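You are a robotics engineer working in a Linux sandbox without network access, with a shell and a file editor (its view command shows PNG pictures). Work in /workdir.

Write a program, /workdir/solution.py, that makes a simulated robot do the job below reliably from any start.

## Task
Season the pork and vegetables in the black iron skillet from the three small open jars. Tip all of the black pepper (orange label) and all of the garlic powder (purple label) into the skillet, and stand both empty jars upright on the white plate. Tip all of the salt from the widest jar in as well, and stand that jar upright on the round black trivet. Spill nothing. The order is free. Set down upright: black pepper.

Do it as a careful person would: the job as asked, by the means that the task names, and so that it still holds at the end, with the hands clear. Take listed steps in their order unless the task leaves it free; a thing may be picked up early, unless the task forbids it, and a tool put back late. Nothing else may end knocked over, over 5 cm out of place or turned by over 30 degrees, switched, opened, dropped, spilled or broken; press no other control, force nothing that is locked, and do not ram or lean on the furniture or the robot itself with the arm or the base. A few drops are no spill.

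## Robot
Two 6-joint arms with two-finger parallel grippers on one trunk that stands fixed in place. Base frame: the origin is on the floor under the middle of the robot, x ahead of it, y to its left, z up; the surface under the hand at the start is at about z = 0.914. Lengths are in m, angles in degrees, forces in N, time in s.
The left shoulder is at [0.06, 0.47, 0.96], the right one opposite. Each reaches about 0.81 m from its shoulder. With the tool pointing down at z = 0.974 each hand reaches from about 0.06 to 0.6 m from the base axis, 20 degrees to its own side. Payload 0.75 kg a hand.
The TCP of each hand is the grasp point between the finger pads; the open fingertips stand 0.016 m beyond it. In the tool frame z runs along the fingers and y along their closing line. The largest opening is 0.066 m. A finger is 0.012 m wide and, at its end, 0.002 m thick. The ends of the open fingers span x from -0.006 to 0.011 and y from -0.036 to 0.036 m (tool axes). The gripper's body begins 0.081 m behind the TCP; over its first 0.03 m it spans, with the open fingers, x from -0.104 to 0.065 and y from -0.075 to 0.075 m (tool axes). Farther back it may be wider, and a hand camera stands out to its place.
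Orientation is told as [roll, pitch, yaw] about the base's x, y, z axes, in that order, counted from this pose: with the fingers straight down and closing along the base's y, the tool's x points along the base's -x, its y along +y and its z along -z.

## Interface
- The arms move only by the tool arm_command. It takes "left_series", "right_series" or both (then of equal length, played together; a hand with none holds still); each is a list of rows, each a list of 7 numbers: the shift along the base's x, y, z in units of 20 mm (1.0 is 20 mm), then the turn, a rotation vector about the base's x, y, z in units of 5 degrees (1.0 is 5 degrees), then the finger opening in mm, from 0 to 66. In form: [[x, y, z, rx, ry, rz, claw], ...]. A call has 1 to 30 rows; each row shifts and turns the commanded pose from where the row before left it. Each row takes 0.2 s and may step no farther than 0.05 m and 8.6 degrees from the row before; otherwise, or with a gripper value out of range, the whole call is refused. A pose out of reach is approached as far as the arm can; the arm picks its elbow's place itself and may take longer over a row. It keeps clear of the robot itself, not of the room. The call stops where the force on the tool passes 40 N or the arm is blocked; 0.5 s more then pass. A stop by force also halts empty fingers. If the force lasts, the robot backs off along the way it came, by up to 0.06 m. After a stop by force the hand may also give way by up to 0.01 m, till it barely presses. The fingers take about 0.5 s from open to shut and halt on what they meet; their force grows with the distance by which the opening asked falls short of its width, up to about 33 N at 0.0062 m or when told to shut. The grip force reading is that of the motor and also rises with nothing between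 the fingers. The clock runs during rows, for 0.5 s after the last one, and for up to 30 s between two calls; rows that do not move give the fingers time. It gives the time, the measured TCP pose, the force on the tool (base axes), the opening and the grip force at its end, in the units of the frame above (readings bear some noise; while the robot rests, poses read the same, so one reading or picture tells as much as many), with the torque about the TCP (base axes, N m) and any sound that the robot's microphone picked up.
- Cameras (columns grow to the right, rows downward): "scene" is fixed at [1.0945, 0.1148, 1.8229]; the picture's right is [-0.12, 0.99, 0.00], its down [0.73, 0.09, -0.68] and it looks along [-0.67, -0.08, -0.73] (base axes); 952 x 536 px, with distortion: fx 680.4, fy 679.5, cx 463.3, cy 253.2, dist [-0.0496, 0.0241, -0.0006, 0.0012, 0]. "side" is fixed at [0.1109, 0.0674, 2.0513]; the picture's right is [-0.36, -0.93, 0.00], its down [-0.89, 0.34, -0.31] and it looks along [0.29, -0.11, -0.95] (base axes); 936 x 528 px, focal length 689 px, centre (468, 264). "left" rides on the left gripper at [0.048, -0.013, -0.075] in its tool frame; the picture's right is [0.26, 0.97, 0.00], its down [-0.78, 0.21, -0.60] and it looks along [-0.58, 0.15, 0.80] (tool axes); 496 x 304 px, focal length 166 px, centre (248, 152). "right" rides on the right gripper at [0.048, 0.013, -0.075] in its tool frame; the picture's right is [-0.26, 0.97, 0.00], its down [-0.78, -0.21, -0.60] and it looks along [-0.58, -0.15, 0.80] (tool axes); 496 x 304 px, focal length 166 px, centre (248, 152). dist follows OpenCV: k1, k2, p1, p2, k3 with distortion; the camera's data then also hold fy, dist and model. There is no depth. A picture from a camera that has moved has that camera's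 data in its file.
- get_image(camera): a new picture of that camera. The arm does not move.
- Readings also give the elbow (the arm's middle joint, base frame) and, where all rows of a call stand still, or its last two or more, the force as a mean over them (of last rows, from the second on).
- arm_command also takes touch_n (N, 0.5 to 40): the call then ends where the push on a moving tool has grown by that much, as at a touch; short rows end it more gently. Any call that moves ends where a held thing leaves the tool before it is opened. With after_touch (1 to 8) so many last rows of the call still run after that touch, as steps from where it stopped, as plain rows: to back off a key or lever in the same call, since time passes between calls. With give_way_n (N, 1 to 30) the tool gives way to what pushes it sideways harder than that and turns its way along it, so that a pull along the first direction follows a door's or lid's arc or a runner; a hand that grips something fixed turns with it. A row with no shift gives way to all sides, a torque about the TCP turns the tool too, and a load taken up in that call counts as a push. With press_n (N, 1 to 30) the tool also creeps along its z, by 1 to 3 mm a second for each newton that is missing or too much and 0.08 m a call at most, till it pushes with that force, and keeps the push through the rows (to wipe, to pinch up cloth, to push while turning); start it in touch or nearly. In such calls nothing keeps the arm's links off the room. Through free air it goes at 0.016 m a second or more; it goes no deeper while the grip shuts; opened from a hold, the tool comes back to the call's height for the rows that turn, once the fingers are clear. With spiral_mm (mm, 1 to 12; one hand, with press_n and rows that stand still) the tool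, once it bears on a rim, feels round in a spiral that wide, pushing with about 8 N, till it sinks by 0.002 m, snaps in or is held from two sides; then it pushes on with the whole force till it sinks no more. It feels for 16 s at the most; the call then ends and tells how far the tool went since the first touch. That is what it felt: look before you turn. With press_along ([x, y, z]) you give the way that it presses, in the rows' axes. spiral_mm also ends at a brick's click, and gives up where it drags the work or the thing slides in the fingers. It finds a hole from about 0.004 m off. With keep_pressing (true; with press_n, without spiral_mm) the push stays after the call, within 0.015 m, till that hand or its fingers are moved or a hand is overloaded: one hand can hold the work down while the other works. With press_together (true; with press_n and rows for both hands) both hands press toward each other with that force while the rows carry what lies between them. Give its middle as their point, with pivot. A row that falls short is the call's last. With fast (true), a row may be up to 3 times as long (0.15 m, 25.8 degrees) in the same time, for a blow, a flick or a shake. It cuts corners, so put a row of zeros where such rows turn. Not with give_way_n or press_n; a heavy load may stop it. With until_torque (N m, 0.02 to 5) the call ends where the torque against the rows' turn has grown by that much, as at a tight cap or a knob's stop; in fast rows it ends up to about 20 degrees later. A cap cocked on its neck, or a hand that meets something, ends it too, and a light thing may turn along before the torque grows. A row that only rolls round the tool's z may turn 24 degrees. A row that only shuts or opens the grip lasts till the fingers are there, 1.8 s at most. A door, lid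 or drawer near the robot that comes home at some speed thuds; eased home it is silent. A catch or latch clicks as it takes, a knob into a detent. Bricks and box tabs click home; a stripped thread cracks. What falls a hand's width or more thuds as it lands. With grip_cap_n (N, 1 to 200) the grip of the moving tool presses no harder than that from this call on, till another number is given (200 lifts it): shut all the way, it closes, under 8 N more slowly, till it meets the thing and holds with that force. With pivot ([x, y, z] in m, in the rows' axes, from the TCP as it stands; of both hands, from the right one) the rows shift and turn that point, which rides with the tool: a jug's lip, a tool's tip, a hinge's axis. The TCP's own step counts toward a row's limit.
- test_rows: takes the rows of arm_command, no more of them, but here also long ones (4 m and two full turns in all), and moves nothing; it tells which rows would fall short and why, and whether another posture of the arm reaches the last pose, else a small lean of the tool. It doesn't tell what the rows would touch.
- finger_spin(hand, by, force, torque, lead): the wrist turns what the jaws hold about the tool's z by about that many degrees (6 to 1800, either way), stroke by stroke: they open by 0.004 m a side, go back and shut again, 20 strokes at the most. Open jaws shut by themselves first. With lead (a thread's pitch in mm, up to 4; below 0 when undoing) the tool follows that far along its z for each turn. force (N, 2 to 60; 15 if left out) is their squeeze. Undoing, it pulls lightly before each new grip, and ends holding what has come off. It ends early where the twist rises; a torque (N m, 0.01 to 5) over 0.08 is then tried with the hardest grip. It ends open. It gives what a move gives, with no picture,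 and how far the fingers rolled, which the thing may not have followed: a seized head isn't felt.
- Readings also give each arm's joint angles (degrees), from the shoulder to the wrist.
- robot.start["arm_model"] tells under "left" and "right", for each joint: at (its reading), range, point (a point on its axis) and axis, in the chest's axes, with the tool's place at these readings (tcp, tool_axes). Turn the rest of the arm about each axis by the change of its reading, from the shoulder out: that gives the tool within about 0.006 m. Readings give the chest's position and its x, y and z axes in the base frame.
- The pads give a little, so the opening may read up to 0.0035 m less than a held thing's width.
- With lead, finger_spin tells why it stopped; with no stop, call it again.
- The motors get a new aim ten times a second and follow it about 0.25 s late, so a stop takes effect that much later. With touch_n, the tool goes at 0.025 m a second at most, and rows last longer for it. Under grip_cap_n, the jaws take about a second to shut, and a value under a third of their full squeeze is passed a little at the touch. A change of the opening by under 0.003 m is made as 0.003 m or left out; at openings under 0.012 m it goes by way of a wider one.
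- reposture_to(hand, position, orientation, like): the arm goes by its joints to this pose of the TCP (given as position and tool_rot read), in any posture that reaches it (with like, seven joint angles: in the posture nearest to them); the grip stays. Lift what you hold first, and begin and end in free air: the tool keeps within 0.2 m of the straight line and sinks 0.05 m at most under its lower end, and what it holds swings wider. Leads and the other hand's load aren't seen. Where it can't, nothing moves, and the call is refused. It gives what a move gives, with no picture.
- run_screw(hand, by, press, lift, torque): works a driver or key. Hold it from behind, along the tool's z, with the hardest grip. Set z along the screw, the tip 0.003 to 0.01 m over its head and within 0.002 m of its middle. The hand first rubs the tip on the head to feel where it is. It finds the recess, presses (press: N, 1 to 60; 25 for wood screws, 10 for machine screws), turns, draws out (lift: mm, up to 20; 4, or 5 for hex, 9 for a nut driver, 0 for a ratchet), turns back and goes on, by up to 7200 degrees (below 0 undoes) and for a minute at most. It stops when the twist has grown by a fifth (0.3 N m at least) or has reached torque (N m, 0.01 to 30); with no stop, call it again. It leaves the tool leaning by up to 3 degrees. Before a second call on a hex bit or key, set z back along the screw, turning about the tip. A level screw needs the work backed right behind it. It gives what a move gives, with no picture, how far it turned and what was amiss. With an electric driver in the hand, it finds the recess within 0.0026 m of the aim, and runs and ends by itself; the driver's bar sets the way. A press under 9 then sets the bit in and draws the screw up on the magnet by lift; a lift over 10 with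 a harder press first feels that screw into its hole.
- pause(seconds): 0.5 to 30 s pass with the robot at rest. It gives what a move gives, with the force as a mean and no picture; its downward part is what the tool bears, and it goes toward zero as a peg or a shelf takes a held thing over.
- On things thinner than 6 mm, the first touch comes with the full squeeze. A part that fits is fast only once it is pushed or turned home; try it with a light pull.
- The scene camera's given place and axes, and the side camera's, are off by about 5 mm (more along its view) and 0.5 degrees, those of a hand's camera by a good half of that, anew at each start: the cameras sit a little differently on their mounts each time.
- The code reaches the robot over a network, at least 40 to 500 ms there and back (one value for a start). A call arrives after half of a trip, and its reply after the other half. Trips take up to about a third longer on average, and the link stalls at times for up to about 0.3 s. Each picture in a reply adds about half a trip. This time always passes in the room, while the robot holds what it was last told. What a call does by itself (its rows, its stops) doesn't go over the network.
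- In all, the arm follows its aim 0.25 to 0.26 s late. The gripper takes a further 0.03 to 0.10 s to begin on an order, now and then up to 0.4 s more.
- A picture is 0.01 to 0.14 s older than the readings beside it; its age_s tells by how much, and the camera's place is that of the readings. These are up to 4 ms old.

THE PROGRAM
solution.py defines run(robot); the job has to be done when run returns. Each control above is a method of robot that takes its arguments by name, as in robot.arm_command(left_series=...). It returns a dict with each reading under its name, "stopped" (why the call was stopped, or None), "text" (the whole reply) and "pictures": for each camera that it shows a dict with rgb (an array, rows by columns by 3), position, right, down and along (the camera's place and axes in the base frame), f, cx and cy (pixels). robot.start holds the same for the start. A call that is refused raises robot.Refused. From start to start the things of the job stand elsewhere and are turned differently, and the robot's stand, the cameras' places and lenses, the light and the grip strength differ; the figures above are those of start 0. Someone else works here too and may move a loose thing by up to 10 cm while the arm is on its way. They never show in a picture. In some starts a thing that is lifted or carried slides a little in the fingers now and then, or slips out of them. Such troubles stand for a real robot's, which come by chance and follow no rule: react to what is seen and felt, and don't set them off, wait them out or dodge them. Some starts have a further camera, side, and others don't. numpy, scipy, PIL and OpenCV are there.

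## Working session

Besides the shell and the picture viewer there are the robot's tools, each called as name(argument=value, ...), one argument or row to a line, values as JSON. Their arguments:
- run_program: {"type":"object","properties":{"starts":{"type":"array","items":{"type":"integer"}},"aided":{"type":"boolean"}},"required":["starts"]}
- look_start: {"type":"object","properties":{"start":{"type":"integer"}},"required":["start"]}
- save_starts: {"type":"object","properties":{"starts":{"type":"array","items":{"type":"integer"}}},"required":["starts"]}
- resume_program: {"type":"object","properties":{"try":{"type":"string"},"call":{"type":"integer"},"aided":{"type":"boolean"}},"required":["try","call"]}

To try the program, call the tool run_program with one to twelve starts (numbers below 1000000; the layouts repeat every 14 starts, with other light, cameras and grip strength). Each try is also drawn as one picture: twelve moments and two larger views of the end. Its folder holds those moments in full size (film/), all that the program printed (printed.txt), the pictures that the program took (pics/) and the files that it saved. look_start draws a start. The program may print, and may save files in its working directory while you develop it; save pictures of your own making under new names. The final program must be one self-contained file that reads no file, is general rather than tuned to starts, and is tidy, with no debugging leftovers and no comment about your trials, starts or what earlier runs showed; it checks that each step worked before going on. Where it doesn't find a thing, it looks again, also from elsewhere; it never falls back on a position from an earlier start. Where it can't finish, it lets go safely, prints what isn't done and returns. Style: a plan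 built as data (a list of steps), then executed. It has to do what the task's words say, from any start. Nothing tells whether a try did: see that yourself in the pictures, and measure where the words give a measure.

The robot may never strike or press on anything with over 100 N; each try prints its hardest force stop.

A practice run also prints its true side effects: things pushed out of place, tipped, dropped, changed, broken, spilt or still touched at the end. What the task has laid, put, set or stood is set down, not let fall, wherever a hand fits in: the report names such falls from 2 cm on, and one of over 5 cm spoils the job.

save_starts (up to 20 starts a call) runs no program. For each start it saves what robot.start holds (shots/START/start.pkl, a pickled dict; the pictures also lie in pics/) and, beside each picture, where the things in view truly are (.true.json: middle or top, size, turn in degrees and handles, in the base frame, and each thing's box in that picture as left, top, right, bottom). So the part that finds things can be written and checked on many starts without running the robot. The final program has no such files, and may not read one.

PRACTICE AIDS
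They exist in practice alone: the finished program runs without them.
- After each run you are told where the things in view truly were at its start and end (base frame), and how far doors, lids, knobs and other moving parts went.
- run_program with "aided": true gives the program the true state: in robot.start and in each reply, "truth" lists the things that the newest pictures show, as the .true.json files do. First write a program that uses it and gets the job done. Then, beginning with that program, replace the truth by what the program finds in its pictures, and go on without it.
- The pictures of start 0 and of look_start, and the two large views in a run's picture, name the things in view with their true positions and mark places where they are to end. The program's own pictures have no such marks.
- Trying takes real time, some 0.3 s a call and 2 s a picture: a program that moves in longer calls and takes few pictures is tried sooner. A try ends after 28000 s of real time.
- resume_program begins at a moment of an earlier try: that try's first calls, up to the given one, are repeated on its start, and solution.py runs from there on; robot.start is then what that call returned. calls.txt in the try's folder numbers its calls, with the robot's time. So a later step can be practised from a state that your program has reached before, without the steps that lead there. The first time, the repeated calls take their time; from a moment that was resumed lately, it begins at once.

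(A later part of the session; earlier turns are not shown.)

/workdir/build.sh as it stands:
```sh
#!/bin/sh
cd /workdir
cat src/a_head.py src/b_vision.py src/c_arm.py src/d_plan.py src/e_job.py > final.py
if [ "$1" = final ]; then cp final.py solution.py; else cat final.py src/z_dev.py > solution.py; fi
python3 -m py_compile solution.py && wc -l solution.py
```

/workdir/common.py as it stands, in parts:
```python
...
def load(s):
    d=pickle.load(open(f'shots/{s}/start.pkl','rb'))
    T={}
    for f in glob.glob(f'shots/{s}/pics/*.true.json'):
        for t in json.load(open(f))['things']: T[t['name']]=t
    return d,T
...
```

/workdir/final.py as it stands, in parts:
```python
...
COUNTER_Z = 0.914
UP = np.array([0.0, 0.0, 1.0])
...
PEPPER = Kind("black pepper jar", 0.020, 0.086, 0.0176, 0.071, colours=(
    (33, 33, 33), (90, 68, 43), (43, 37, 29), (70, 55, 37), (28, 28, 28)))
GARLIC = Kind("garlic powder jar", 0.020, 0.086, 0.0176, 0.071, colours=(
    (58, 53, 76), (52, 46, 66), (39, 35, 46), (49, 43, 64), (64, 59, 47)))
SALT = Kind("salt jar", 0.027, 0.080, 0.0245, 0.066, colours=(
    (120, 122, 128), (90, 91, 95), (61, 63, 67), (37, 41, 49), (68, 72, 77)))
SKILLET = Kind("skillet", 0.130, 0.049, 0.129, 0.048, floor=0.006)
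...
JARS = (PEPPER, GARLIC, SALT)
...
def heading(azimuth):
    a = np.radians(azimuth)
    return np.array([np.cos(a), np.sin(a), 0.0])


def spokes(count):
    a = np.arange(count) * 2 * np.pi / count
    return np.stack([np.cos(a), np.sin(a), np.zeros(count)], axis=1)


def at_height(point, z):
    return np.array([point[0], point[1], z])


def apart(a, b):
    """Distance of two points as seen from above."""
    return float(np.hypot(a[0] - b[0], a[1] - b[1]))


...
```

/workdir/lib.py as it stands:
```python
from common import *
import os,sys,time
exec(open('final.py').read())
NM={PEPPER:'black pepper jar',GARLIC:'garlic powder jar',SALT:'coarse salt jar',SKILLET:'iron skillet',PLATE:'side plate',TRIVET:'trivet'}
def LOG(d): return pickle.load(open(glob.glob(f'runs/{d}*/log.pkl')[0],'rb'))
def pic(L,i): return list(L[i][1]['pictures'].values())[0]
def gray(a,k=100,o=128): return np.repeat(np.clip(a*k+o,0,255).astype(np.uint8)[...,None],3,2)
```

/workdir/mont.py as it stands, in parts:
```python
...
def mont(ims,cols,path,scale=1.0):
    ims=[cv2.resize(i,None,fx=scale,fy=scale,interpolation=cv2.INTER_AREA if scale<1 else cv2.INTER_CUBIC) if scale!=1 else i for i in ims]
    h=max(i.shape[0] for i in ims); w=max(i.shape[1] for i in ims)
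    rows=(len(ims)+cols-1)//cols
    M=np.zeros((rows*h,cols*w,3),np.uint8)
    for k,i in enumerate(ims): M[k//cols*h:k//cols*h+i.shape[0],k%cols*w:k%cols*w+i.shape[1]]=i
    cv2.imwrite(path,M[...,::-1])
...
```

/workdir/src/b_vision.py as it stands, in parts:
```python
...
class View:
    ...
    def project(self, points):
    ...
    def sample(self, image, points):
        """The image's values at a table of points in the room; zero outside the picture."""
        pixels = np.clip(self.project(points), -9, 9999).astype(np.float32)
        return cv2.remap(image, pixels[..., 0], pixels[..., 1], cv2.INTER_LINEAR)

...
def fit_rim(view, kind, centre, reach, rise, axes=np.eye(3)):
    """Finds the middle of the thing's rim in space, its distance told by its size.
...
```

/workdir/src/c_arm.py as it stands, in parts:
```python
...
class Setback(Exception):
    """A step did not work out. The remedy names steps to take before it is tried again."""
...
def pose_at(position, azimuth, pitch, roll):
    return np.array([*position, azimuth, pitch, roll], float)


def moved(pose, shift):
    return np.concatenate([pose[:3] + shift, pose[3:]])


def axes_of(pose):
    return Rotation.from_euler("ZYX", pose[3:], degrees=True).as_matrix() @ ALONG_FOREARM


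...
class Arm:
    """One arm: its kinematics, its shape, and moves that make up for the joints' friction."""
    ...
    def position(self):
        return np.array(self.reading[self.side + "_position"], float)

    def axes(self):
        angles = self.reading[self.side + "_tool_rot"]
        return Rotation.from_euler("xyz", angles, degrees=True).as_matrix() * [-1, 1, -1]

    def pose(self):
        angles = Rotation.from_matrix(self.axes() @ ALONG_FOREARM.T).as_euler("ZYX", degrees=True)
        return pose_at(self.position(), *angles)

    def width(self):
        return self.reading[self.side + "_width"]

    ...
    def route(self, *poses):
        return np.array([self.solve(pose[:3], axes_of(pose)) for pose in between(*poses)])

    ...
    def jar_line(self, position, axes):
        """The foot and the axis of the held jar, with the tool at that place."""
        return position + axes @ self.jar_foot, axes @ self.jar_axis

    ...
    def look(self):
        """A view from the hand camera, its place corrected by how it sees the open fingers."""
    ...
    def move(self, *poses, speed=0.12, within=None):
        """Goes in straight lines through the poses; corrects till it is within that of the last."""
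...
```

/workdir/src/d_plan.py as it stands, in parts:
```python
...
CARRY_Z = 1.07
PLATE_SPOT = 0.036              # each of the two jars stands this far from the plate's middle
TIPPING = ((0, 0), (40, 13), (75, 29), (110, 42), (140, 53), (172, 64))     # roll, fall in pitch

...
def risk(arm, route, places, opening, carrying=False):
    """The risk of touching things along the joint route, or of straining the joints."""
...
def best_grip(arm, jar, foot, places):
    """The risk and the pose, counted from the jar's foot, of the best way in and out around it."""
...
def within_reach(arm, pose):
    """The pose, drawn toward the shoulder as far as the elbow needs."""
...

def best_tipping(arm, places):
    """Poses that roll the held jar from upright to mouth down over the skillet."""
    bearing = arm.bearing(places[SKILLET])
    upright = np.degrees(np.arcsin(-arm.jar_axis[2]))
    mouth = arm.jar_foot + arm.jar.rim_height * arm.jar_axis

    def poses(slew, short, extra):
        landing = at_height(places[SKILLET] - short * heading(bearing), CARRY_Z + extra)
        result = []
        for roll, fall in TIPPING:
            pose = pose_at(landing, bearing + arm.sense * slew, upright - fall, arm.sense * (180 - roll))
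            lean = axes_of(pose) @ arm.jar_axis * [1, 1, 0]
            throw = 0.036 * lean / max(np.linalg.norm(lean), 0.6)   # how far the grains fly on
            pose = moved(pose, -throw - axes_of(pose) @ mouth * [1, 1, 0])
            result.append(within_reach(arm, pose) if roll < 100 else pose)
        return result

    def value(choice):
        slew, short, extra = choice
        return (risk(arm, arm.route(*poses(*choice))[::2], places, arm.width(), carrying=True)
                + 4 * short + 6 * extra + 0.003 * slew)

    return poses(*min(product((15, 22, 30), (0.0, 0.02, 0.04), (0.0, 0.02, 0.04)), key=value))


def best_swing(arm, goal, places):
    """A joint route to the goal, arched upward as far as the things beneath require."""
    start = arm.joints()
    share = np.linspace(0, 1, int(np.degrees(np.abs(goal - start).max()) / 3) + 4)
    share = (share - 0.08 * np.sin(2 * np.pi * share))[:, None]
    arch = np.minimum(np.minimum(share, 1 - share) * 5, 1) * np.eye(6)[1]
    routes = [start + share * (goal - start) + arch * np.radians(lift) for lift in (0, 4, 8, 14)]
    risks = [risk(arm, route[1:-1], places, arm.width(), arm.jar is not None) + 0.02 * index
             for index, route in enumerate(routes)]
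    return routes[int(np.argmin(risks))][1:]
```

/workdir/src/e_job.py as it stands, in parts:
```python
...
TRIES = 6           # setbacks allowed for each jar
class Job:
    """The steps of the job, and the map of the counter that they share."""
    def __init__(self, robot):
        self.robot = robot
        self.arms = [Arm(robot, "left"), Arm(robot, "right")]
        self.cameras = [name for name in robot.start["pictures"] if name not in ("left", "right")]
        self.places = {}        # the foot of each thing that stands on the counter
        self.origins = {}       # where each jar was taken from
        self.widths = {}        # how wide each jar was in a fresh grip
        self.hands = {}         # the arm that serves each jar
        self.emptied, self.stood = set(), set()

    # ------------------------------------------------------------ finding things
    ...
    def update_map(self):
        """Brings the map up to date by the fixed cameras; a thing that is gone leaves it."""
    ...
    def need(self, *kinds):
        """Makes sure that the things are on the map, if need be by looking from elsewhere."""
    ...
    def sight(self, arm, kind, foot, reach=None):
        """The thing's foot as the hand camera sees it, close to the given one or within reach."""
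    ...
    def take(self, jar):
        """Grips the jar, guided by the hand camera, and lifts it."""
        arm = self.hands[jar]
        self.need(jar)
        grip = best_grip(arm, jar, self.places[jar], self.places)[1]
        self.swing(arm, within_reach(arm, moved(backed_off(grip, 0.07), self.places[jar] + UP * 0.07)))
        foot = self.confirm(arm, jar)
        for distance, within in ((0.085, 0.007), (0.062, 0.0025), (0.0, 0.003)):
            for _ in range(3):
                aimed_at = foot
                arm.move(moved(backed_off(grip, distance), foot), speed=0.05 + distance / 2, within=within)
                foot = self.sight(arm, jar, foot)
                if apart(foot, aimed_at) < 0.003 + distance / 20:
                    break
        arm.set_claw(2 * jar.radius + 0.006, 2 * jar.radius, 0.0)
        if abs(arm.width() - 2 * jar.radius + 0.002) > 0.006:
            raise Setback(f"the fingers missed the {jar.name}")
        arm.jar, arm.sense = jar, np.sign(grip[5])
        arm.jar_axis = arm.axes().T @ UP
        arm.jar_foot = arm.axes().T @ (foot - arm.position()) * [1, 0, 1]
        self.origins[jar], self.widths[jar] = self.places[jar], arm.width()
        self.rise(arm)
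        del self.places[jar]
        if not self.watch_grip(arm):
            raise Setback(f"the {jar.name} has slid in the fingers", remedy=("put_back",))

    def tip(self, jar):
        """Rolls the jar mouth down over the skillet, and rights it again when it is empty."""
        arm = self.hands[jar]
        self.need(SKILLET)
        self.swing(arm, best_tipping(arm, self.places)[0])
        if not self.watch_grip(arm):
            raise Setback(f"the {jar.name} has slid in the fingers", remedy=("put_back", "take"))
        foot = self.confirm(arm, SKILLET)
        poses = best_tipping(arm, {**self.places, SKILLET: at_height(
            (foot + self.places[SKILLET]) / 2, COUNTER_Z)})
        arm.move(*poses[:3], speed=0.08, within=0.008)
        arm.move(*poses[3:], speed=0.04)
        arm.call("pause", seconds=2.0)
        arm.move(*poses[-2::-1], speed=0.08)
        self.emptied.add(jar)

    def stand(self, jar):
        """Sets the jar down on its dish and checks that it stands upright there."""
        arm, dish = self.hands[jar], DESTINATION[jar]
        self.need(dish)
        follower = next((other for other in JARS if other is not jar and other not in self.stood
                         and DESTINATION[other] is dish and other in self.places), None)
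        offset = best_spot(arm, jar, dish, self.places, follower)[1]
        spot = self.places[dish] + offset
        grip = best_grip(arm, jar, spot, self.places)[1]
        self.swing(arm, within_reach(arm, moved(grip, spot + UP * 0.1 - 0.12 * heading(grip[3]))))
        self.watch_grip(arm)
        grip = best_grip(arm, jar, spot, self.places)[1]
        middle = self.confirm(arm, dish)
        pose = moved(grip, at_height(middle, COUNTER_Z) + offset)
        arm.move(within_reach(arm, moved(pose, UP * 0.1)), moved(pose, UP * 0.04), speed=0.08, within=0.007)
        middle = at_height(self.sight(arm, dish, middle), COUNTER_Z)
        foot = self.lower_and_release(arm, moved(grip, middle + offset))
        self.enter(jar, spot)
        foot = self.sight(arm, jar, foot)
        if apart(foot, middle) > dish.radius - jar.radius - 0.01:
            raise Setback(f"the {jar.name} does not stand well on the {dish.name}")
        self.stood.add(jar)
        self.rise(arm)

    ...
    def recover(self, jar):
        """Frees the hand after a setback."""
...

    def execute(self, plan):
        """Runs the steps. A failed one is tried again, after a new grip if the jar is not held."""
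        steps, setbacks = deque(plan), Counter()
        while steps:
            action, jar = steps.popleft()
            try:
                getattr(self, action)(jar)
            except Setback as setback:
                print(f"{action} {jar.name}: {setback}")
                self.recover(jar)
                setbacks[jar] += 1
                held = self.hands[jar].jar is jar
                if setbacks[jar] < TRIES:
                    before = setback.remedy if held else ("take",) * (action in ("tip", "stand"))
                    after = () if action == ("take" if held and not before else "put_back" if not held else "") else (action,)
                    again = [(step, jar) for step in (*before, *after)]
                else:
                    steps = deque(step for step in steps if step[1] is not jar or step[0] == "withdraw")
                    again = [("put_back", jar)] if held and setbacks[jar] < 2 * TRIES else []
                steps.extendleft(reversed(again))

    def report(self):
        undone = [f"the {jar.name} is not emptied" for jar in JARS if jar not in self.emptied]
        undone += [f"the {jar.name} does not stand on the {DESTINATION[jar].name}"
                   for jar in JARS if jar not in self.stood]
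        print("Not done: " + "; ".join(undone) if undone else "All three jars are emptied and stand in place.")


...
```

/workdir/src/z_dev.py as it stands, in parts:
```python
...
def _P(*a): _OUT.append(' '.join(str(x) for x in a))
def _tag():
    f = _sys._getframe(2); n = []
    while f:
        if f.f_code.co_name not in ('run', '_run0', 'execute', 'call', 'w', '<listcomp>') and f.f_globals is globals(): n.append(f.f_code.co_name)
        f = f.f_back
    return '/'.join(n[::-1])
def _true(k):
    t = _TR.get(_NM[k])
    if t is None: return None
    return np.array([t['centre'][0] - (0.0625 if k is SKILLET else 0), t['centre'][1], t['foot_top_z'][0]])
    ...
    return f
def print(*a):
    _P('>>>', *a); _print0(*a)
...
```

```bash
cd /workdir; cat > t_tip.py <<'E'
from lib import *
class R: pass
d,T=load(1); r=R(); r.start=d; arm=Arm(r,'right')
pl={k:at_height(np.array(T[n]['centre'])-([0.0625,0,0] if k is SKILLET else 0),COUNTER_Z) for k,n in NM.items()}
m,g=best_grip(arm,SALT,pl[SALT],pl); A=axes_of(g); pl.pop(SALT)
arm.jar=SALT; arm.jar_foot=-A.T@g[:3]; arm.jar_axis=A.T@UP
for s in(1,-1):
    arm.sense=s; tp=best_tipping(arm,pl)
    for p in tp:
        ax=axes_of(p)@arm.jar_axis
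        print(p.round(3),np.degrees(arm.route(p)[0]).round(0),'tilt %d'%np.degrees(np.arccos(ax[2])),'mouth',(p[:3]+axes_of(p)@(arm.jar_foot+0.066*arm.jar_axis)-pl[SKILLET]).round(3),ax[:2].round(2))
E
python3 t_tip.py
```

```text
[  0.517  -0.038   1.07   58.373  50.    180.   ] [ 40.  47.  39.  14.  60. 158.] tilt 0 mouth [-0.094 -0.089  0.188] [-0. -0.]
[  0.565  -0.027   1.07   58.373  37.    140.   ] [ 36.  43.  39.  25.  46. 108.] tilt 31 mouth [-0.062 -0.08   0.183] [-0.52 -0.05]
[  0.599   0.002   1.07   58.373  21.    105.   ] [35. 38. 39. 47. 30. 53.] tilt 64 mouth [-0.039 -0.058  0.17 ] [-0.87 -0.23]
[ 0.644  0.049  1.07  58.373  8.    70.   ] [36. 10. -7. 44. 33. 28.] tilt 96 mouth [ 0.005 -0.015  0.153] [-0.93 -0.36]
[ 0.637  0.055  1.07  58.373 -3.    40.   ] [ 37.  18.  17.  96.  22. -55.] tilt 122 mouth [ 0.002 -0.01   0.14 ] [-0.74 -0.41]
[  0.618   0.066   1.07   58.373 -14.      8.   ] [  39.   19.   25.  138.   28. -128.] tilt 143 mouth [-0.006 -0.     0.131] [-0.39 -0.45]
[   0.518   -0.038    1.07    28.373   50.    -180.   ] [  47.   47.   39.  -14.   60. -158.] tilt 0 mouth [-0.095 -0.089  0.188] [-0. -0.]
[   0.531    0.009    1.07    28.373   37.    -140.   ] [  51.   43.   39.  -25.   46. -108.] tilt 31 mouth [-0.084 -0.057  0.183] [-0.08 -0.51]
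[   0.562    0.041    1.07    28.373   21.    -105.   ] [ 51.  38.  39. -47.  30. -53.] tilt 64 mouth [-0.06  -0.036  0.17 ] [-0.28 -0.86]
[  0.611   0.084   1.07   28.373   8.    -70.   ] [ 51.  10.  -7. -44.  33. -28.] tilt 96 mouth [-0.014  0.005  0.153] [-0.41 -0.91]
[  0.617   0.076   1.07   28.373  -3.    -40.   ] [ 50.  18.  17. -96.  22.  55.] tilt 122 mouth [-0.01   0.003  0.14 ] [-0.45 -0.71]
[  0.627   0.056   1.07   28.373 -14.     -8.   ] [  48.   19.   25. -138.   28.  128.] tilt 143 mouth [-0.001 -0.006  0.131] [-0.48 -0.36]
```

```bash
cd /workdir; python3 - <<'E'
s=open('src/d_plan.py').read()
a=s.index("def best_tipping("); b=s.index("def best_swing(")
s=s[:a]+'''def landing(arm, pose):
    """Where the grains come down that leave the held jar in this pose."""
    foot, axis = arm.jar_line(pose[:3], axes_of(pose))
    lean = axis * [1, 1, 0]
    return at_height(foot + axis * arm.jar.rim_height + THROW * lean / max(np.linalg.norm(lean), 0.6), COUNTER_Z)


def best_tipping(arm, places):
    """Poses that roll the held jar from upright to mouth down over the skillet."""
    bearing = arm.bearing(places[SKILLET])
    upright = np.degrees(np.arcsin(-arm.jar_axis[2]))

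    def poses(slew, short, extra):
        target = places[SKILLET] - short * heading(bearing)
        level = [pose_at(UP * (CARRY_Z + extra), bearing + arm.sense * slew, upright - fall,
                         arm.sense * (180 - roll)) for roll, fall in TIPPING]
        return [within_reach(arm, moved(pose, target - landing(arm, pose))) for pose in level]

    def value(choice):
        slew, _, extra = choice
        tipping = poses(*choice)
        return (risk(arm, arm.route(*tipping)[::2], places, arm.width(), carrying=True) + 6 * extra
                + 0.003 * slew + 100 * apart(landing(arm, tipping[-2]), places[SKILLET]) ** 2)

    return poses(*min(product((15, 22, 30), (0.0, 0.02, 0.04), (0.0, 0.02, 0.04)), key=value))


'''+s[b:]
s=s.replace("TIPPING = (","THROW = 0.036                   # how far the grains fly on beyond the jar's mouth\nTIPPING = (")
open('src/d_plan.py','w').write(s)

s=open('src/b_vision.py').read()
s+='''

def grain_share(view, jar, foot, axis):
    """The share of the jar's floor on which grains are seen, looking in through its mouth."""
    if jar is PEPPER:
        grainy = view.light < -1.0
    elif jar is GARLIC:
        grainy = view.warm > 0.2
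    else:
        grainy = cv2.cornerMinEigenVal(view.light, 5) > 0.002
    floor = foot + 0.01 * axis + spokes(16) * np.linspace(0.1, 0.5, 5)[:, None, None] * jar.radius
    return float(view.sample(grainy.astype(np.float32), floor).mean())
'''
open('src/b_vision.py','w').write(s)

s=open('src/e_job.py').read()
a=s.index("    def execute(self, plan):"); b=s.index("    def report(self):")
s=s[:a]+'''    def execute(self, plan):
        """Runs the steps. A failed one is tried again, after its remedy and with the jar in hand."""
        steps = deque(plan)
        while steps:
            action, jar = steps.popleft()
            try:
                getattr(self, action)(jar)
            except Setback as setback:
                print(f"{action}, {jar.name}: {setback}")
                self.recover(jar)
                self.setbacks[jar] += 1
                if self.setbacks[jar] < TRIES:
                    again = [*setback.remedy, *(["take"] if action in ("tip", "stand") else []), action]
                else:
                    steps = deque(step for step in steps if step[1] is not jar)
                    again = ["put_back", "withdraw"] if self.setbacks[jar] < 2 * TRIES else []
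                steps.extendleft((step, jar) for step in reversed(again))

'''+s[b:]
s=s.replace("        self.emptied, self.stood = set(), set()\n","        self.emptied, self.stood, self.setbacks = set(), set(), Counter()\n")
s=s.replace('''        arm = self.hands[jar]
        self.need(jar)
''','''        arm = self.hands[jar]
        if arm.jar is jar:
            return
        self.need(jar)
''')
s=s.replace('''        arm = self.hands[jar]
        self.update_map()
''','''        arm = self.hands[jar]
        if arm.jar is not jar:
            return
        self.update_map()
''')
s=s.replace('remedy=("put_back", "take"))','remedy=("put_back",))')
s=s.replace('''        arm.move(*poses[:3], speed=0.08, within=0.008)
''','''        if apart(landing(arm, poses[-2]), foot) > SKILLET.radius - 0.045:
            raise Setback("the skillet is out of reach")
        arm.move(*poses[:3], speed=0.08, within=0.008)
''')
s=s.replace('''        middle = at_height(self.sight(arm, dish, middle), COUNTER_Z)
''','''        middle = at_height(self.sight(arm, dish, middle), COUNTER_Z)
        grain_share(arm.look(), jar, *arm.jar_line(arm.position(), arm.axes()))
''')
open('src/e_job.py','w').write(s)

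s=open('src/z_dev.py').read()
s=s.replace("def print(*a):",'''_gs0 = grain_share
def grain_share(view, jar, foot, axis):
    g = _gs0(view, jar, foot, axis); _P('      grains', jar.name, '%.2f' % g); return g
_wg0 = Job.watch_grip
def _wg(s, arm):
    ok = _wg0(s, arm); t = _true(arm.jar)
    _P('      grip', ok, 'height %.1f' % (-arm.jar_foot @ arm.jar_axis * 1000), 'true', None if t is None else round((arm.position()[2] - t[2]) * 1000, 1), 'foot', arm.jar_foot * 1000)
    _LOG[-1][1]['line'] = (arm.jar.name, *arm.jar_line(arm.position(), arm.axes()))
    return ok
Job.watch_grip = _wg
def print(*a):''').replace("'<listcomp>')","'<listcomp>', '_wg')")
open('src/z_dev.py','w').write(s)
E
./build.sh; python3 simplan.py | head -4; python3 t_tip.py | head -6
```

```text
1143 solution.py
0 | gar g(-43,50,38) sk15 T z1.07 S L | bla g(-18,50,38) T z1.07 S L | sal g(25,50,33) T z1.07 S L 3.8s
1 | gar g(-18,44,48) T z1.09 S L | bla g(-18,50,38) T z1.07 S L | sal g(-12,50,33) st3 T z1.07 S L 4.2s
2 | gar g(18,50,38) T z1.07 S L | bla g(18,50,38) T z1.07 S L | sal g(33,50,33) T z1.07 S L 3.6s
3 | bla g(-18,50,38) T z1.07 S L | gar g(-25,50,38) T z1.07 S L | sal g(18,50,33) T z1.07 S L 3.6s
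[  0.517  -0.038   1.07   58.373  50.    180.   ] [ 40.  47.  39.  14.  60. 158.] tilt 0 mouth [-0.094 -0.089  0.188] [-0. -0.]
[  0.565  -0.027   1.07   58.373  37.    140.   ] [ 36.  43.  39.  25.  46. 108.] tilt 31 mouth [-0.062 -0.08   0.183] [-0.52 -0.05]
[  0.599   0.002   1.07   58.373  21.    105.   ] [35. 38. 39. 47. 30. 53.] tilt 64 mouth [-0.039 -0.058  0.17 ] [-0.87 -0.23]
[ 0.615  0.022  1.07  58.373  8.    70.   ] [ 36.  33.  39.  83.  23. -15.] tilt 96 mouth [-0.025 -0.041  0.153] [-0.93 -0.36]
[ 0.614  0.035  1.07  58.373 -3.    40.   ] [ 37.  30.  40. 120.  25. -81.] tilt 122 mouth [-0.02 -0.03  0.14] [-0.74 -0.41]
[  0.603   0.052   1.07   58.373 -14.      8.   ] [  39.   26.   39.  144.   34. -136.] tilt 143 mouth [-0.02  -0.014  0.131] [-0.39 -0.45]
```

run_program(
  starts=[1,3,8,6,7,9,10,11],
  aided=true,
)

```text
start 1: the program ran to its end; ended at 300 s after 160 calls; force stops 0; side effects: none; picture: runs/008_start1/film.png
truly, at the start (base frame, m): coarse salt jar middle [0.706, -0.247, 0.954], turned 25.0 degrees; iron skillet middle [0.673, 0.05, 0.945], turned 0.0 degrees; trivet middle [0.545, -0.298, 0.923], turned -97.0 degrees; garlic powder jar middle [0.698, 0.223, 0.957], turned -155.0 degrees; side plate middle [0.547, 0.311, 0.924], turned -4.0 degrees; black pepper jar middle [0.694, 0.401, 0.957], turned 158.0 degrees; oven mode dial middle [0.417, -0.58, 0.812], turned to 0.0 degrees (shut 0.0, open 270.0); carrot slice middle [0.56, 0.05, 0.925], turned -90.0 degrees; rice glass middle [0.59, -0.7, 0.96], turned -90.0 degrees; smoked pork chunk middle [0.609, 0.097, 0.928], turned -90.0 degrees; smoked pork chunk middle [0.571, -0.001, 0.928], turned -90.0 degrees
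truly, at the end (base frame, m): coarse salt jar middle [0.554, -0.297, 0.972], turned 30.0 degrees; iron skillet middle [0.673, 0.05, 0.945], turned 0.0 degrees; trivet middle [0.545, -0.298, 0.923], turned -97.0 degrees; garlic powder jar middle [0.587, 0.291, 0.963], turned -148.0 degrees; side plate middle [0.547, 0.311, 0.924], turned -4.0 degrees; black pepper jar middle [0.552, 0.348, 0.963], turned 146.0 degrees; oven mode dial middle [0.417, -0.58, 0.812], turned to 0.0 degrees (shut 0.0, open 270.0); carrot slice middle [0.56, 0.05, 0.925], turned -90.0 degrees; smoked pork chunk middle [0.609, 0.097, 0.928], turned -90.0 degrees; rice glass middle [0.59, -0.7, 0.96], turned -90.0 degrees; smoked pork chunk middle [0.571, -0.001, 0.928], turned -90.0 degrees
truly, parts that move: oven mode dial turns from 0 (shut) to 270 (open) degrees: 0 at the start, 0 to 0 on the way, 0 at the end; top drawer slides from 0 (shut) to 475 (open) mm: 0 at the start, 0 to 0 on the way, 0 at the end; rear left burner knob turns from 0 (shut) to 150 (open) degrees: 0 at the start, 0 to 0 on the way, 0 at the end; front left burner knob turns from 0 (shut) to 150 (open) degrees: 0 at the start, 0 to 0 on the way, 0 at the end; pepper mill crank turns from 0 (shut) to 360 (open) degrees: 0 at the start, 0 to 0 on the way, 0 at the end
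take, black pepper jar: the black pepper jar slipped out of the fingers
All three jars are emptied and stand in place.

start 3: the program ran to its end; ended at 303 s after 151 calls; force stops 0; side effects: none; picture: runs/008_start3/film.png
truly, at the start (base frame, m): coarse salt jar middle [0.651, -0.351, 0.954], turned 149.0 degrees; iron skillet middle [0.623, -0.05, 0.945], turned 0.0 degrees; trivet middle [0.5, -0.31, 0.923], turned -90.0 degrees; garlic powder jar middle [0.659, 0.227, 0.957], turned 180.0 degrees; side plate middle [0.499, 0.216, 0.924], turned 84.0 degrees; black pepper jar middle [0.65, 0.345, 0.957], turned -80.0 degrees; oven mode dial middle [0.367, -0.68, 0.812], turned to 0.0 degrees (shut 0.0, open 270.0)
truly, at the end (base frame, m): coarse salt jar middle [0.505, -0.305, 0.972], turned 150.0 degrees; iron skillet middle [0.623, -0.05, 0.945], turned 0.0 degrees; trivet middle [0.5, -0.31, 0.923], turned -90.0 degrees; garlic powder jar middle [0.483, 0.254, 0.963], turned -172.0 degrees; side plate middle [0.499, 0.216, 0.924], turned 84.0 degrees; black pepper jar middle [0.534, 0.189, 0.963], turned -99.0 degrees; oven mode dial middle [0.367, -0.68, 0.812], turned to 0.0 degrees (shut 0.0, open 270.0)
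truly, parts that move: oven mode dial turns from 0 (shut) to 270 (open) degrees: 0 at the start, 0 to 0 on the way, 0 at the end; pan cupboard door turns from 0 (shut) to 108 (open) degrees: 0 at the start, 0 to 0 on the way, 0 at the end; rear left burner knob turns from 0 (shut) to 150 (open) degrees: 0 at the start, 0 to 0 on the way, 0 at the end; top drawer slides from 0 (shut) to 475 (open) mm: 0 at the start, 0 to 0 on the way, 0 at the end; pepper mill crank turns from 0 (shut) to 360 (open) degrees: 0 at the start, 0 to 0 on the way, 0 at the end; front left burner knob turns from 0 (shut) to 150 (open) degrees: 0 at the start, 0 to 0 on the way, 0 at the end
All three jars are emptied and stand in place.

start 8: the program ran to its end; ended at 337 s after 162 calls; force stops 0; side effects: none; picture: runs/008_start8/film.png
truly, at the start (base frame, m): coarse salt jar middle [0.537, -0.173, 0.954], turned 85.0 degrees; iron skillet middle [0.573, 0.0, 0.945], turned 0.0 degrees; trivet middle [0.464, -0.366, 0.923], turned 89.0 degrees; garlic powder jar middle [0.611, 0.202, 0.957], turned -140.0 degrees; side plate middle [0.444, 0.307, 0.924], turned -78.0 degrees; black pepper jar middle [0.6, 0.289, 0.957], turned -165.0 degrees; oven mode dial middle [0.317, -0.63, 0.812], turned to 0.0 degrees (shut 0.0, open 270.0); rice glass middle [0.49, -0.75, 0.96], turned -90.0 degrees; rear left burner knob middle [0.669, -0.493, 0.925], turned to 0.0 degrees (shut 0.0, open 150.0)
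truly, at the end (base frame, m): coarse salt jar middle [0.463, -0.373, 0.972], turned 42.0 degrees; iron skillet middle [0.573, 0.0, 0.945], turned 0.0 degrees; trivet middle [0.464, -0.366, 0.923], turned 89.0 degrees; garlic powder jar middle [0.425, 0.327, 0.963], turned -136.0 degrees; side plate middle [0.446, 0.308, 0.924], turned -77.0 degrees; black pepper jar middle [0.487, 0.31, 0.963], turned -169.0 degrees; oven mode dial middle [0.317, -0.63, 0.812], turned to 0.0 degrees (shut 0.0, open 270.0); rice glass middle [0.49, -0.75, 0.96], turned -90.0 degrees; rear left burner knob middle [0.669, -0.493, 0.925], turned to 0.0 degrees (shut 0.0, open 150.0)
truly, parts that move: oven mode dial turns from 0 (shut) to 270 (open) degrees: 0 at the start, 0 to 0 on the way, 0 at the end; rear left burner knob turns from 0 (shut) to 150 (open) degrees: 0 at the start, 0 to 0 on the way, 0 at the end; top drawer slides from 0 (shut) to 475 (open) mm: 0 at the start, 0 to 0 on the way, 0 at the end; pepper mill crank turns from 0 (shut) to 360 (open) degrees: 0 at the start, 0 to 0 on the way, 0 at the end; front left burner knob turns from 0 (shut) to 150 (open) degrees: 0 at the start, 0 to 0 on the way, 0 at the end
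stand, salt jar: the hand camera does not see the trivet where it was
All three jars are emptied and stand in place.

start 6: the program ran to its end; ended at 335 s after 155 calls; force stops 0; side effects: none; picture: runs/008_start6/film.png
truly, at the start (base frame, m): coarse salt jar middle [0.536, -0.202, 0.954], turned 53.0 degrees; iron skillet middle [0.623, 0.0, 0.945], turned 0.0 degrees; trivet middle [0.528, -0.363, 0.923], turned 102.0 degrees; garlic powder jar middle [0.643, 0.247, 0.957], turned -13.0 degrees; side plate middle [0.487, 0.318, 0.924], turned 76.0 degrees; black pepper jar middle [0.647, 0.357, 0.957], turned -105.0 degrees; oven mode dial middle [0.367, -0.63, 0.812], turned to 0.0 degrees (shut 0.0, open 270.0); carrot slice middle [0.51, 0.0, 0.925], turned -90.0 degrees; rice glass middle [0.54, -0.75, 0.96], turned -90.0 degrees; smoked pork chunk middle [0.559, 0.047, 0.928], turned -90.0 degrees; smoked pork chunk middle [0.521, -0.051, 0.928], turned -90.0 degrees
truly, at the end (base frame, m): coarse salt jar middle [0.528, -0.367, 0.972], turned 44.0 degrees; iron skillet middle [0.623, 0.0, 0.945], turned 0.0 degrees; trivet middle [0.528, -0.363, 0.923], turned 102.0 degrees; garlic powder jar middle [0.507, 0.283, 0.963], turned -41.0 degrees; side plate middle [0.487, 0.318, 0.924], turned 76.0 degrees; black pepper jar middle [0.472, 0.348, 0.963], turned -109.0 degrees; oven mode dial middle [0.367, -0.63, 0.812], turned to 0.0 degrees (shut 0.0, open 270.0); carrot slice middle [0.51, 0.0, 0.925], turned -90.0 degrees; smoked pork chunk middle [0.559, 0.047, 0.928], turned -90.0 degrees; smoked pork chunk middle [0.521, -0.051, 0.928], turned -90.0 degrees; rice glass middle [0.54, -0.75, 0.96], turned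 -90.0 degrees
truly, parts that move: oven mode dial turns from 0 (shut) to 270 (open) degrees: 0 at the start, 0 to 0 on the way, 0 at the end; top drawer slides from 0 (shut) to 475 (open) mm: 0 at the start, 0 to 0 on the way, 0 at the end; rear left burner knob turns from 0 (shut) to 150 (open) degrees: 0 at the start, 0 to 0 on the way, 0 at the end; front left burner knob turns from 0 (shut) to 150 (open) degrees: 0 at the start, 0 to 0 on the way, 0 at the end; pepper mill crank turns from 0 (shut) to 360 (open) degrees: 0 at the start, 0 to 0 on the way, 0 at the end
All three jars are emptied and stand in place.

start 7: the program ran to its end; ended at 287 s after 156 calls; force stops 0; side effects: none; picture: runs/008_start7/film.png
truly, at the start (base frame, m): coarse salt jar middle [0.618, -0.225, 0.954], turned 152.0 degrees; iron skillet middle [0.623, 0.0, 0.945], turned 0.0 degrees; trivet middle [0.513, -0.377, 0.923], turned 176.0 degrees; garlic powder jar middle [0.662, 0.185, 0.957], turned 161.0 degrees; side plate middle [0.5, 0.29, 0.924], turned -82.0 degrees; black pepper jar middle [0.655, 0.422, 0.957], turned -147.0 degrees; oven mode dial middle [0.367, -0.63, 0.812], turned to 0.0 degrees (shut 0.0, open 270.0); rice glass middle [0.54, -0.75, 0.96], turned -90.0 degrees
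truly, at the end (base frame, m): coarse salt jar middle [0.51, -0.372, 0.972], turned 141.0 degrees; iron skillet middle [0.623, 0.0, 0.945], turned 0.0 degrees; trivet middle [0.513, -0.377, 0.923], turned 176.0 degrees; garlic powder jar middle [0.516, 0.258, 0.963], turned 162.0 degrees; side plate middle [0.5, 0.29, 0.924], turned -82.0 degrees; black pepper jar middle [0.483, 0.324, 0.963], turned -161.0 degrees; oven mode dial middle [0.367, -0.63, 0.812], turned to 0.0 degrees (shut 0.0, open 270.0); rice glass middle [0.54, -0.75, 0.96], turned -90.0 degrees
truly, parts that move: oven mode dial turns from 0 (shut) to 270 (open) degrees: 0 at the start, 0 to 0 on the way, 0 at the end; rear left burner knob turns from 0 (shut) to 150 (open) degrees: 0 at the start, 0 to 0 on the way, 0 at the end; top drawer slides from 0 (shut) to 475 (open) mm: 0 at the start, 0 to 0 on the way, 0 at the end; pepper mill crank turns from 0 (shut) to 360 (open) degrees: 0 at the start, 0 to 0 on the way, 0 at the end; front left burner knob turns from 0 (shut) to 150 (open) degrees: 0 at the start, 0 to 0 on the way, 0 at the end
All three jars are emptied and stand in place.

start 9: the program ran to its end; ended at 340 s after 176 calls; force stops 0; side effects: none; picture: runs/008_start9/film.png
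truly, at the start (base frame, m): coarse salt jar middle [0.651, -0.256, 0.954], turned -2.0 degrees; iron skillet middle [0.623, 0.0, 0.945], turned 0.0 degrees; trivet middle [0.488, -0.291, 0.923], turned 81.0 degrees; garlic powder jar middle [0.657, 0.188, 0.957], turned 132.0 degrees; side plate middle [0.492, 0.27, 0.924], turned 4.0 degrees; black pepper jar middle [0.658, 0.434, 0.957], turned 23.0 degrees; oven mode dial middle [0.367, -0.63, 0.812], turned to 0.0 degrees (shut 0.0, open 270.0); carrot slice middle [0.51, 0.0, 0.925], turned -90.0 degrees; rice glass middle [0.54, -0.75, 0.96], turned -90.0 degrees; smoked pork chunk middle [0.559, 0.047, 0.928], turned -90.0 degrees; smoked pork chunk middle [0.521, -0.051, 0.928], turned -90.0 degrees
truly, at the end (base frame, m): coarse salt jar middle [0.491, -0.29, 0.972], turned -31.0 degrees; iron skillet middle [0.623, 0.0, 0.945], turned 0.0 degrees; trivet middle [0.488, -0.291, 0.923], turned 81.0 degrees; garlic powder jar middle [0.533, 0.271, 0.963], turned 131.0 degrees; side plate middle [0.492, 0.27, 0.924], turned 4.0 degrees; black pepper jar middle [0.465, 0.294, 0.963], turned 2.0 degrees; oven mode dial middle [0.367, -0.63, 0.812], turned to 0.0 degrees (shut 0.0, open 270.0); carrot slice middle [0.51, 0.0, 0.925], turned -90.0 degrees; smoked pork chunk middle [0.559, 0.047, 0.928], turned -90.0 degrees; rice glass middle [0.54, -0.75, 0.96], turned -90.0 degrees; smoked pork chunk middle [0.521, -0.051, 0.928], turned -90.0 degrees
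truly, parts that move: oven mode dial turns from 0 (shut) to 270 (open) degrees: 0 at the start, 0 to 0 on the way, 0 at the end; top drawer slides from 0 (shut) to 475 (open) mm: 0 at the start, 0 to 0 on the way, 0 at the end; rear left burner knob turns from 0 (shut) to 150 (open) degrees: 0 at the start, 0 to 0 on the way, 0 at the end; pepper mill crank turns from 0 (shut) to 360 (open) degrees: 0 at the start, 0 to 0 on the way, 0 at the end; front left burner knob turns from 0 (shut) to 150 (open) degrees: 0 at the start, 0 to 0 on the way, 0 at the end
take, black pepper jar: the hand camera does not see the black pepper jar where it was
take, black pepper jar: the hand camera does not see the black pepper jar where it was
take, black pepper jar: the hand camera does not see the black pepper jar where it was
take, black pepper jar: the hand camera does not see the black pepper jar where it was
take, black pepper jar: the hand camera does not see the black pepper jar where it was
All three jars are emptied and stand in place.

start 10: the program ran to its end; ended at 321 s after 162 calls; force stops 0; side effects: none; picture: runs/008_start10/film.png
truly, at the start (base frame, m): coarse salt jar middle [0.606, -0.249, 0.954], turned -20.0 degrees; iron skillet middle [0.573, 0.05, 0.945], turned 0.0 degrees; trivet middle [0.447, -0.254, 0.923], turned -178.0 degrees; garlic powder jar middle [0.608, 0.293, 0.957], turned 133.0 degrees; side plate middle [0.45, 0.368, 0.924], turned 101.0 degrees; black pepper jar middle [0.613, 0.404, 0.957], turned -18.0 degrees; oven mode dial middle [0.317, -0.58, 0.812], turned to 0.0 degrees (shut 0.0, open 270.0); rice glass middle [0.49, -0.7, 0.96], turned -90.0 degrees; carrot slice middle [0.46, 0.05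, 0.925], turned -90.0 degrees; smoked pork chunk middle [0.509, 0.097, 0.928], turned -90.0 degrees; smoked pork chunk middle [0.471, -0.001, 0.928], turned -90.0 degrees; onion sliver middle [0.561, 0.069, 0.923], turned -90.0 degrees; onion piece middle [0.521, -0.004, 0.925], turned -83.0 degrees; rear left burner knob middle [0.669, -0.443, 0.925], turned to 0.0 degrees (shut 0.0, open 150.0); onion piece middle [0.539, 0.004, 0.922], turned -90.0 degrees; front left burner knob middle [0.669, -0.543, 0.925], turned to 0.0 degrees (shut 0.0, open 150.0)
truly, at the end (base frame, m): coarse salt jar middle [0.446, -0.254, 0.972], turned -20.0 degrees; iron skillet middle [0.573, 0.05, 0.945], turned 0.0 degrees; trivet middle [0.447, -0.254, 0.923], turned -178.0 degrees; garlic powder jar middle [0.419, 0.372, 0.963], turned 135.0 degrees; side plate middle [0.45, 0.368, 0.924], turned 101.0 degrees; black pepper jar middle [0.482, 0.392, 0.963], turned -16.0 degrees; carrot slice middle [0.46, 0.05, 0.925], turned -90.0 degrees; smoked pork chunk middle [0.509, 0.097, 0.928], turned -90.0 degrees; rice glass middle [0.49, -0.7, 0.96], turned -90.0 degrees; oven mode dial middle [0.317, -0.58, 0.812], turned to 0.0 degrees (shut 0.0, open 270.0); smoked pork chunk middle [0.471, -0.001, 0.928], turned -90.0 degrees; onion sliver middle [0.561, 0.069, 0.923], turned -90.0 degrees; onion piece middle [0.519, -0.005, 0.924], turned -88.0 degrees; onion piece middle [0.539, 0.003, 0.922], turned -90.0 degrees; rear left burner knob middle [0.669, -0.443, 0.925], turned to 0.0 degrees (shut 0.0, open 150.0); front left burner knob middle [0.669, -0.543, 0.925], turned to 0.0 degrees (shut 0.0, open 150.0)
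truly, parts that move: oven mode dial turns from 0 (shut) to 270 (open) degrees: 0 at the start, 0 to 0 on the way, 0 at the end; rear left burner knob turns from 0 (shut) to 150 (open) degrees: 0 at the start, 0 to 0 on the way, 0 at the end; front left burner knob turns from 0 (shut) to 150 (open) degrees: 0 at the start, 0 to 0 on the way, 0 at the end; top drawer slides from 0 (shut) to 475 (open) mm: 0 at the start, 0 to 0 on the way, 0 at the end; pepper mill crank turns from 0 (shut) to 360 (open) degrees: 0 at the start, 0 to 0 on the way, 0 at the end
All three jars are emptied and stand in place.

start 11: the program ran to its end; ended at 282 s after 151 calls; force stops 0; side effects: none; picture: runs/008_start11/film.png
truly, at the start (base frame, m): coarse salt jar middle [0.61, -0.337, 0.954], turned 168.0 degrees; iron skillet middle [0.573, -0.05, 0.945], turned 0.0 degrees; trivet middle [0.419, -0.326, 0.923], turned -1.0 degrees; garlic powder jar middle [0.599, 0.145, 0.957], turned -132.0 degrees; side plate middle [0.427, 0.237, 0.924], turned 90.0 degrees; black pepper jar middle [0.592, 0.291, 0.957], turned 3.0 degrees; oven mode dial middle [0.317, -0.68, 0.812], turned to 0.0 degrees (shut 0.0, open 270.0); rice glass middle [0.49, -0.8, 0.96], turned -90.0 degrees; rear left burner knob middle [0.669, -0.543, 0.925], turned to 0.0 degrees (shut 0.0, open 150.0)
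truly, at the end (base frame, m): coarse salt jar middle [0.419, -0.321, 0.972], turned 176.0 degrees; iron skillet middle [0.573, -0.05, 0.945], turned 0.0 degrees; trivet middle [0.419, -0.326, 0.923], turned -1.0 degrees; garlic powder jar middle [0.433, 0.267, 0.963], turned -115.0 degrees; side plate middle [0.427, 0.237, 0.924], turned 89.0 degrees; black pepper jar middle [0.447, 0.192, 0.963], turned -11.0 degrees; oven mode dial middle [0.317, -0.68, 0.812], turned to 0.0 degrees (shut 0.0, open 270.0); rice glass middle [0.49, -0.8, 0.96], turned -90.0 degrees; rear left burner knob middle [0.669, -0.543, 0.925], turned to 0.0 degrees (shut 0.0, open 150.0)
truly, parts that move: oven mode dial turns from 0 (shut) to 270 (open) degrees: 0 at the start, 0 to 0 on the way, 0 at the end; rear left burner knob turns from 0 (shut) to 150 (open) degrees: 0 at the start, 0 to 0 on the way, 0 at the end; top drawer slides from 0 (shut) to 475 (open) mm: 0 at the start, 0 to 0 on the way, 0 at the end; pepper mill crank turns from 0 (shut) to 360 (open) degrees: 0 at the start, 0 to 0 on the way, 0 at the end; front left burner knob turns from 0 (shut) to 150 (open) degrees: 0 at the start, 0 to 0 on the way, 0 at the end
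All three jars are emptied and stand in place.
```

```bash
cd /workdir; for s in 1 3 8 6 7 9 10 11; do echo "$s: $(grep -E '^      (grip|grains)' runs/008_start$s/out.txt | awk '{if($1=="grip") printf "%s/%s%s ", $4,$6,($2=="False"?"!":""); else printf "[%s] ", $NF}')"; done; grep -B3 ">>> take, black" runs/008_start9/out.txt | cut -c1-140 | head -12;  grep -B3 ">>> stand" runs/008_start8/out.txt | cut -c1-140; grep -B3 -A1 ">>> take" runs/008_start1/out.txt | cut -c1-140
```

```text
1: 40.4/44.1 38.7/44.9 39.4/43.7 [0.00] 37.1/41.4 37.1/42.9 40.4/41.7 [0.00] 38.5/37.7 36.3/37.8 37.0/40.4 [0.25] 
3: 25.5/24.1 51.2/26.7 32.9/27.0 [0.00] 36.3/30.4 35.6/34.4 35.6/32.8 [0.00] 40.1/40.6 36.1/42.6 36.1/42.6 [0.38] 
8: 30.1/32.8 29.4/34.3 30.9/33.5 [0.00] 40.5/47.5 39.7/46.4 43.7/53.6 [0.00] 29.4/24.3 30.4/25.8 29.6/26.8 30.4/26.6 [0.10] 
6: 39.4/39.2 38.6/39.4 40.9/39.8 [0.00] 33.8/32.1 33.8/33.1 35.5/31.5 [0.00] 37.2/24.8 34.0/25.1 34.0/26.8 [0.17] 
7: 37.7/37.0 36.9/35.4 37.7/36.0 [0.00] 35.4/35.8 13.6/33.0 36.7/33.7 [0.00] 33.9/22.3 30.9/24.2 30.9/21.8 [0.20] 
9: 37.3/38.7 37.3/37.7 36.5/38.2 [0.00] 37.2/38.6 15.5/37.6 37.5/38.9 [0.00] 34.1/35.1 35.6/35.2 34.9/34.9 [0.50] 
10: 40.5/35.4 50.3/36.5 41.5/35.4 [0.00] 35.7/33.8 35.7/34.1 35.7/35.3 [0.00] 33.8/30.0 34.8/30.4 34.8/33.2 [0.11] 
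11: 37.6/42.1 37.6/47.7 43.3/48.0 [0.00] 40.7/44.7 40.7/44.6 41.5/45.1 [0.00] 37.1/33.7 32.3/34.9 32.3/36.1 [0.56] 
53 take/confirm/sight/look pic left
      locate black pepper jar [0.6617 0.4347 0.914 ] err [4. 1. 0.]
      fit black pepper jar s0.20 shift [-0.5  1.8 -1.7] err [ 3.2  2.4 -1.7]
>>> take, black pepper jar: the hand camera does not see the black pepper jar where it was
--
58 take/confirm/sight/look pic left
      locate black pepper jar [0.6621 0.4367 0.914 ] err [4. 3. 0.]
      fit black pepper jar s0.18 shift [-0.1  0.1 -3.8] err [ 4.1  2.7 -3.8]
>>> take, black pepper jar: the hand camera does not see the black pepper jar where it was
--
63 take/confirm/sight/look pic left
      locate black pepper jar [0.6625 0.4371 0.914 ] err [5. 3. 0.]
137 stand/confirm/sight/look pic right
      locate trivet [ 0.4665 -0.3669  0.914 ] err [ 2. -1.  0.]
      fit trivet s0.23 shift [-12.5  -1.4  -9.5] err [-10.   -2.2  -9.5]
>>> stand, salt jar: the hand camera does not see the trivet where it was
59 take/set_claw t107.2 l 5 d [0. 0. 0.] at [0.6973 0.4026 0.955 ] F [-17.0, -0.5, -0.1] w 0.0367 
60 take/rise/move/follow t110.6 l 13 d [-18.4   4.2 137.6] at [0.6875 0.4051 1.0494] F [-7.6, -0.4, -4.4] w 0.0 stopped in row 12 (left hand
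      TRUE black pepper jar [0.686, 0.405, 0.957] tilt 0
>>> take, black pepper jar: the black pepper jar slipped out of the fingers
61 recover/set_claw t112.2 l 3 d [0. 0. 0.] at [0.6877 0.4044 1.0503] F [0.7, 0.3, -0.1] w 0.0661 
```

```bash
cd /workdir; cat >> lib.py <<'E'
class Fake:
    def __init__(s,start): s.start=start
    def get_image(s,camera): return s.rep
def tfoot(k,T):
    t=T[NM[k]]; return np.array([t['centre'][0]-(0.0625 if k is SKILLET else 0),t['centre'][1],t['foot_top_z'][0]])
def replay(pats,tags):
    """yields run, index, tag, arm, truth, reply for hand pictures with such tags"""
    for d in sorted(sum([glob.glob(f'runs/{a}*') for a in pats],[])):
        L=pickle.load(open(d+'/log.pkl','rb')); f=Fake(L[0][1]); A={h:Arm(f,h) for h in('left','right')}; T={}; last=L[0][1]
        for i,(t,r) in enumerate(L):
            for x in r.get('truth',[]): T[x['name']]=x
            if 'left_position' in r: last=r
            elif t.endswith('look'):
                h=list(r['pictures'])[0]; a=A[h]; a.reading=last; f.rep=r
                if t in tags: yield d[5:].replace('_start','_'),i,t,a,T,r
                elif t=='take/confirm/sight/look': a.look()
def near_jar(a,T): return min(JARS,key=lambda k:np.linalg.norm(tfoot(k,T)+UP*0.04-a.position()-0.04*a.axes()[:,2]))
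E
cat > t_ring.py <<'E'
from lib import *
R={}; ims=[]
for d,i,t,a,T,r in replay(sys.argv[1:],('take/confirm/sight/look','take/sight/look')):
    k=near_jar(a,T); v=a.look(); c=tfoot(k,T)+UP*k.rim_height
    cen,s=fit_rim(v,k,c,0.016,0.016)
    fs=max(fit_rim(v,k,c+o,0.016,0.016)[1] for o in(0.07*heading(a.pose()[3]+40),0.07*heading(a.pose()[3]-40)) if min(apart(c+o,tfoot(j,T)) for j in JARS)>0.05) if i%3==0 else 0
    R.setdefault((k.name,t[5:12]),[]).append((s,fs,d,i,np.linalg.norm(cen-c)))
    if s<0.3:
        u=np.clip(v.project(c).astype(int),70,[426,234]); ims+=[pic({i:(t,r)},i)['rgb'][u[1]-70:u[1]+70,u[0]-70:u[0]+70]]
for k,r in R.items():
    r.sort(); print(k,len(r),'true',np.percentile([x[0] for x in r],[0,10,50]).round(2),'false',np.sort([x[1] for x in r])[-3:].round(2),'err',np.percentile([x[4] for x in r],[50,100]).round(3),[x[2:4] for x in r[:2]])
if ims: mont(ims[:9],9,'v/a.png',1.2)
E
time python3 t_ring.py 007 008
```

```text
('black pepper jar', 'confirm') 20 true [0.18 0.2  0.49] false [0.02 0.02 0.03] err [0.005 0.011] [('008_9', 58), ('008_9', 53)]
('black pepper jar', 'sight/l') 51 true [0.37 0.44 0.55] false [0.08 0.12 0.23] err [0.005 0.013] [('008_9', 83), ('007_4', 13)]
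('garlic powder jar', 'confirm') 14 true [0.43 0.47 0.53] false [0.01 0.02 0.03] err [0.006 0.013] [('008_7', 7), ('008_10', 63)]
('garlic powder jar', 'sight/l') 42 true [0.68 0.71 0.77] false [0.13 0.14 0.36] err [0.006 0.018] [('008_6', 10), ('007_0', 53)]
('salt jar', 'confirm') 16 true [0.45 0.49 0.56] false [0.05 0.05 0.06] err [0.008 0.018] [('008_7', 106), ('007_1', 98)]
('salt jar', 'sight/l') 49 true [0.39 0.56 0.69] false [0.21 0.24 0.25] err [0.008 0.019] [('008_7', 116), ('008_7', 114)]
real	0m51.219s
user	0m46.101s
sys	0m6.742s
```

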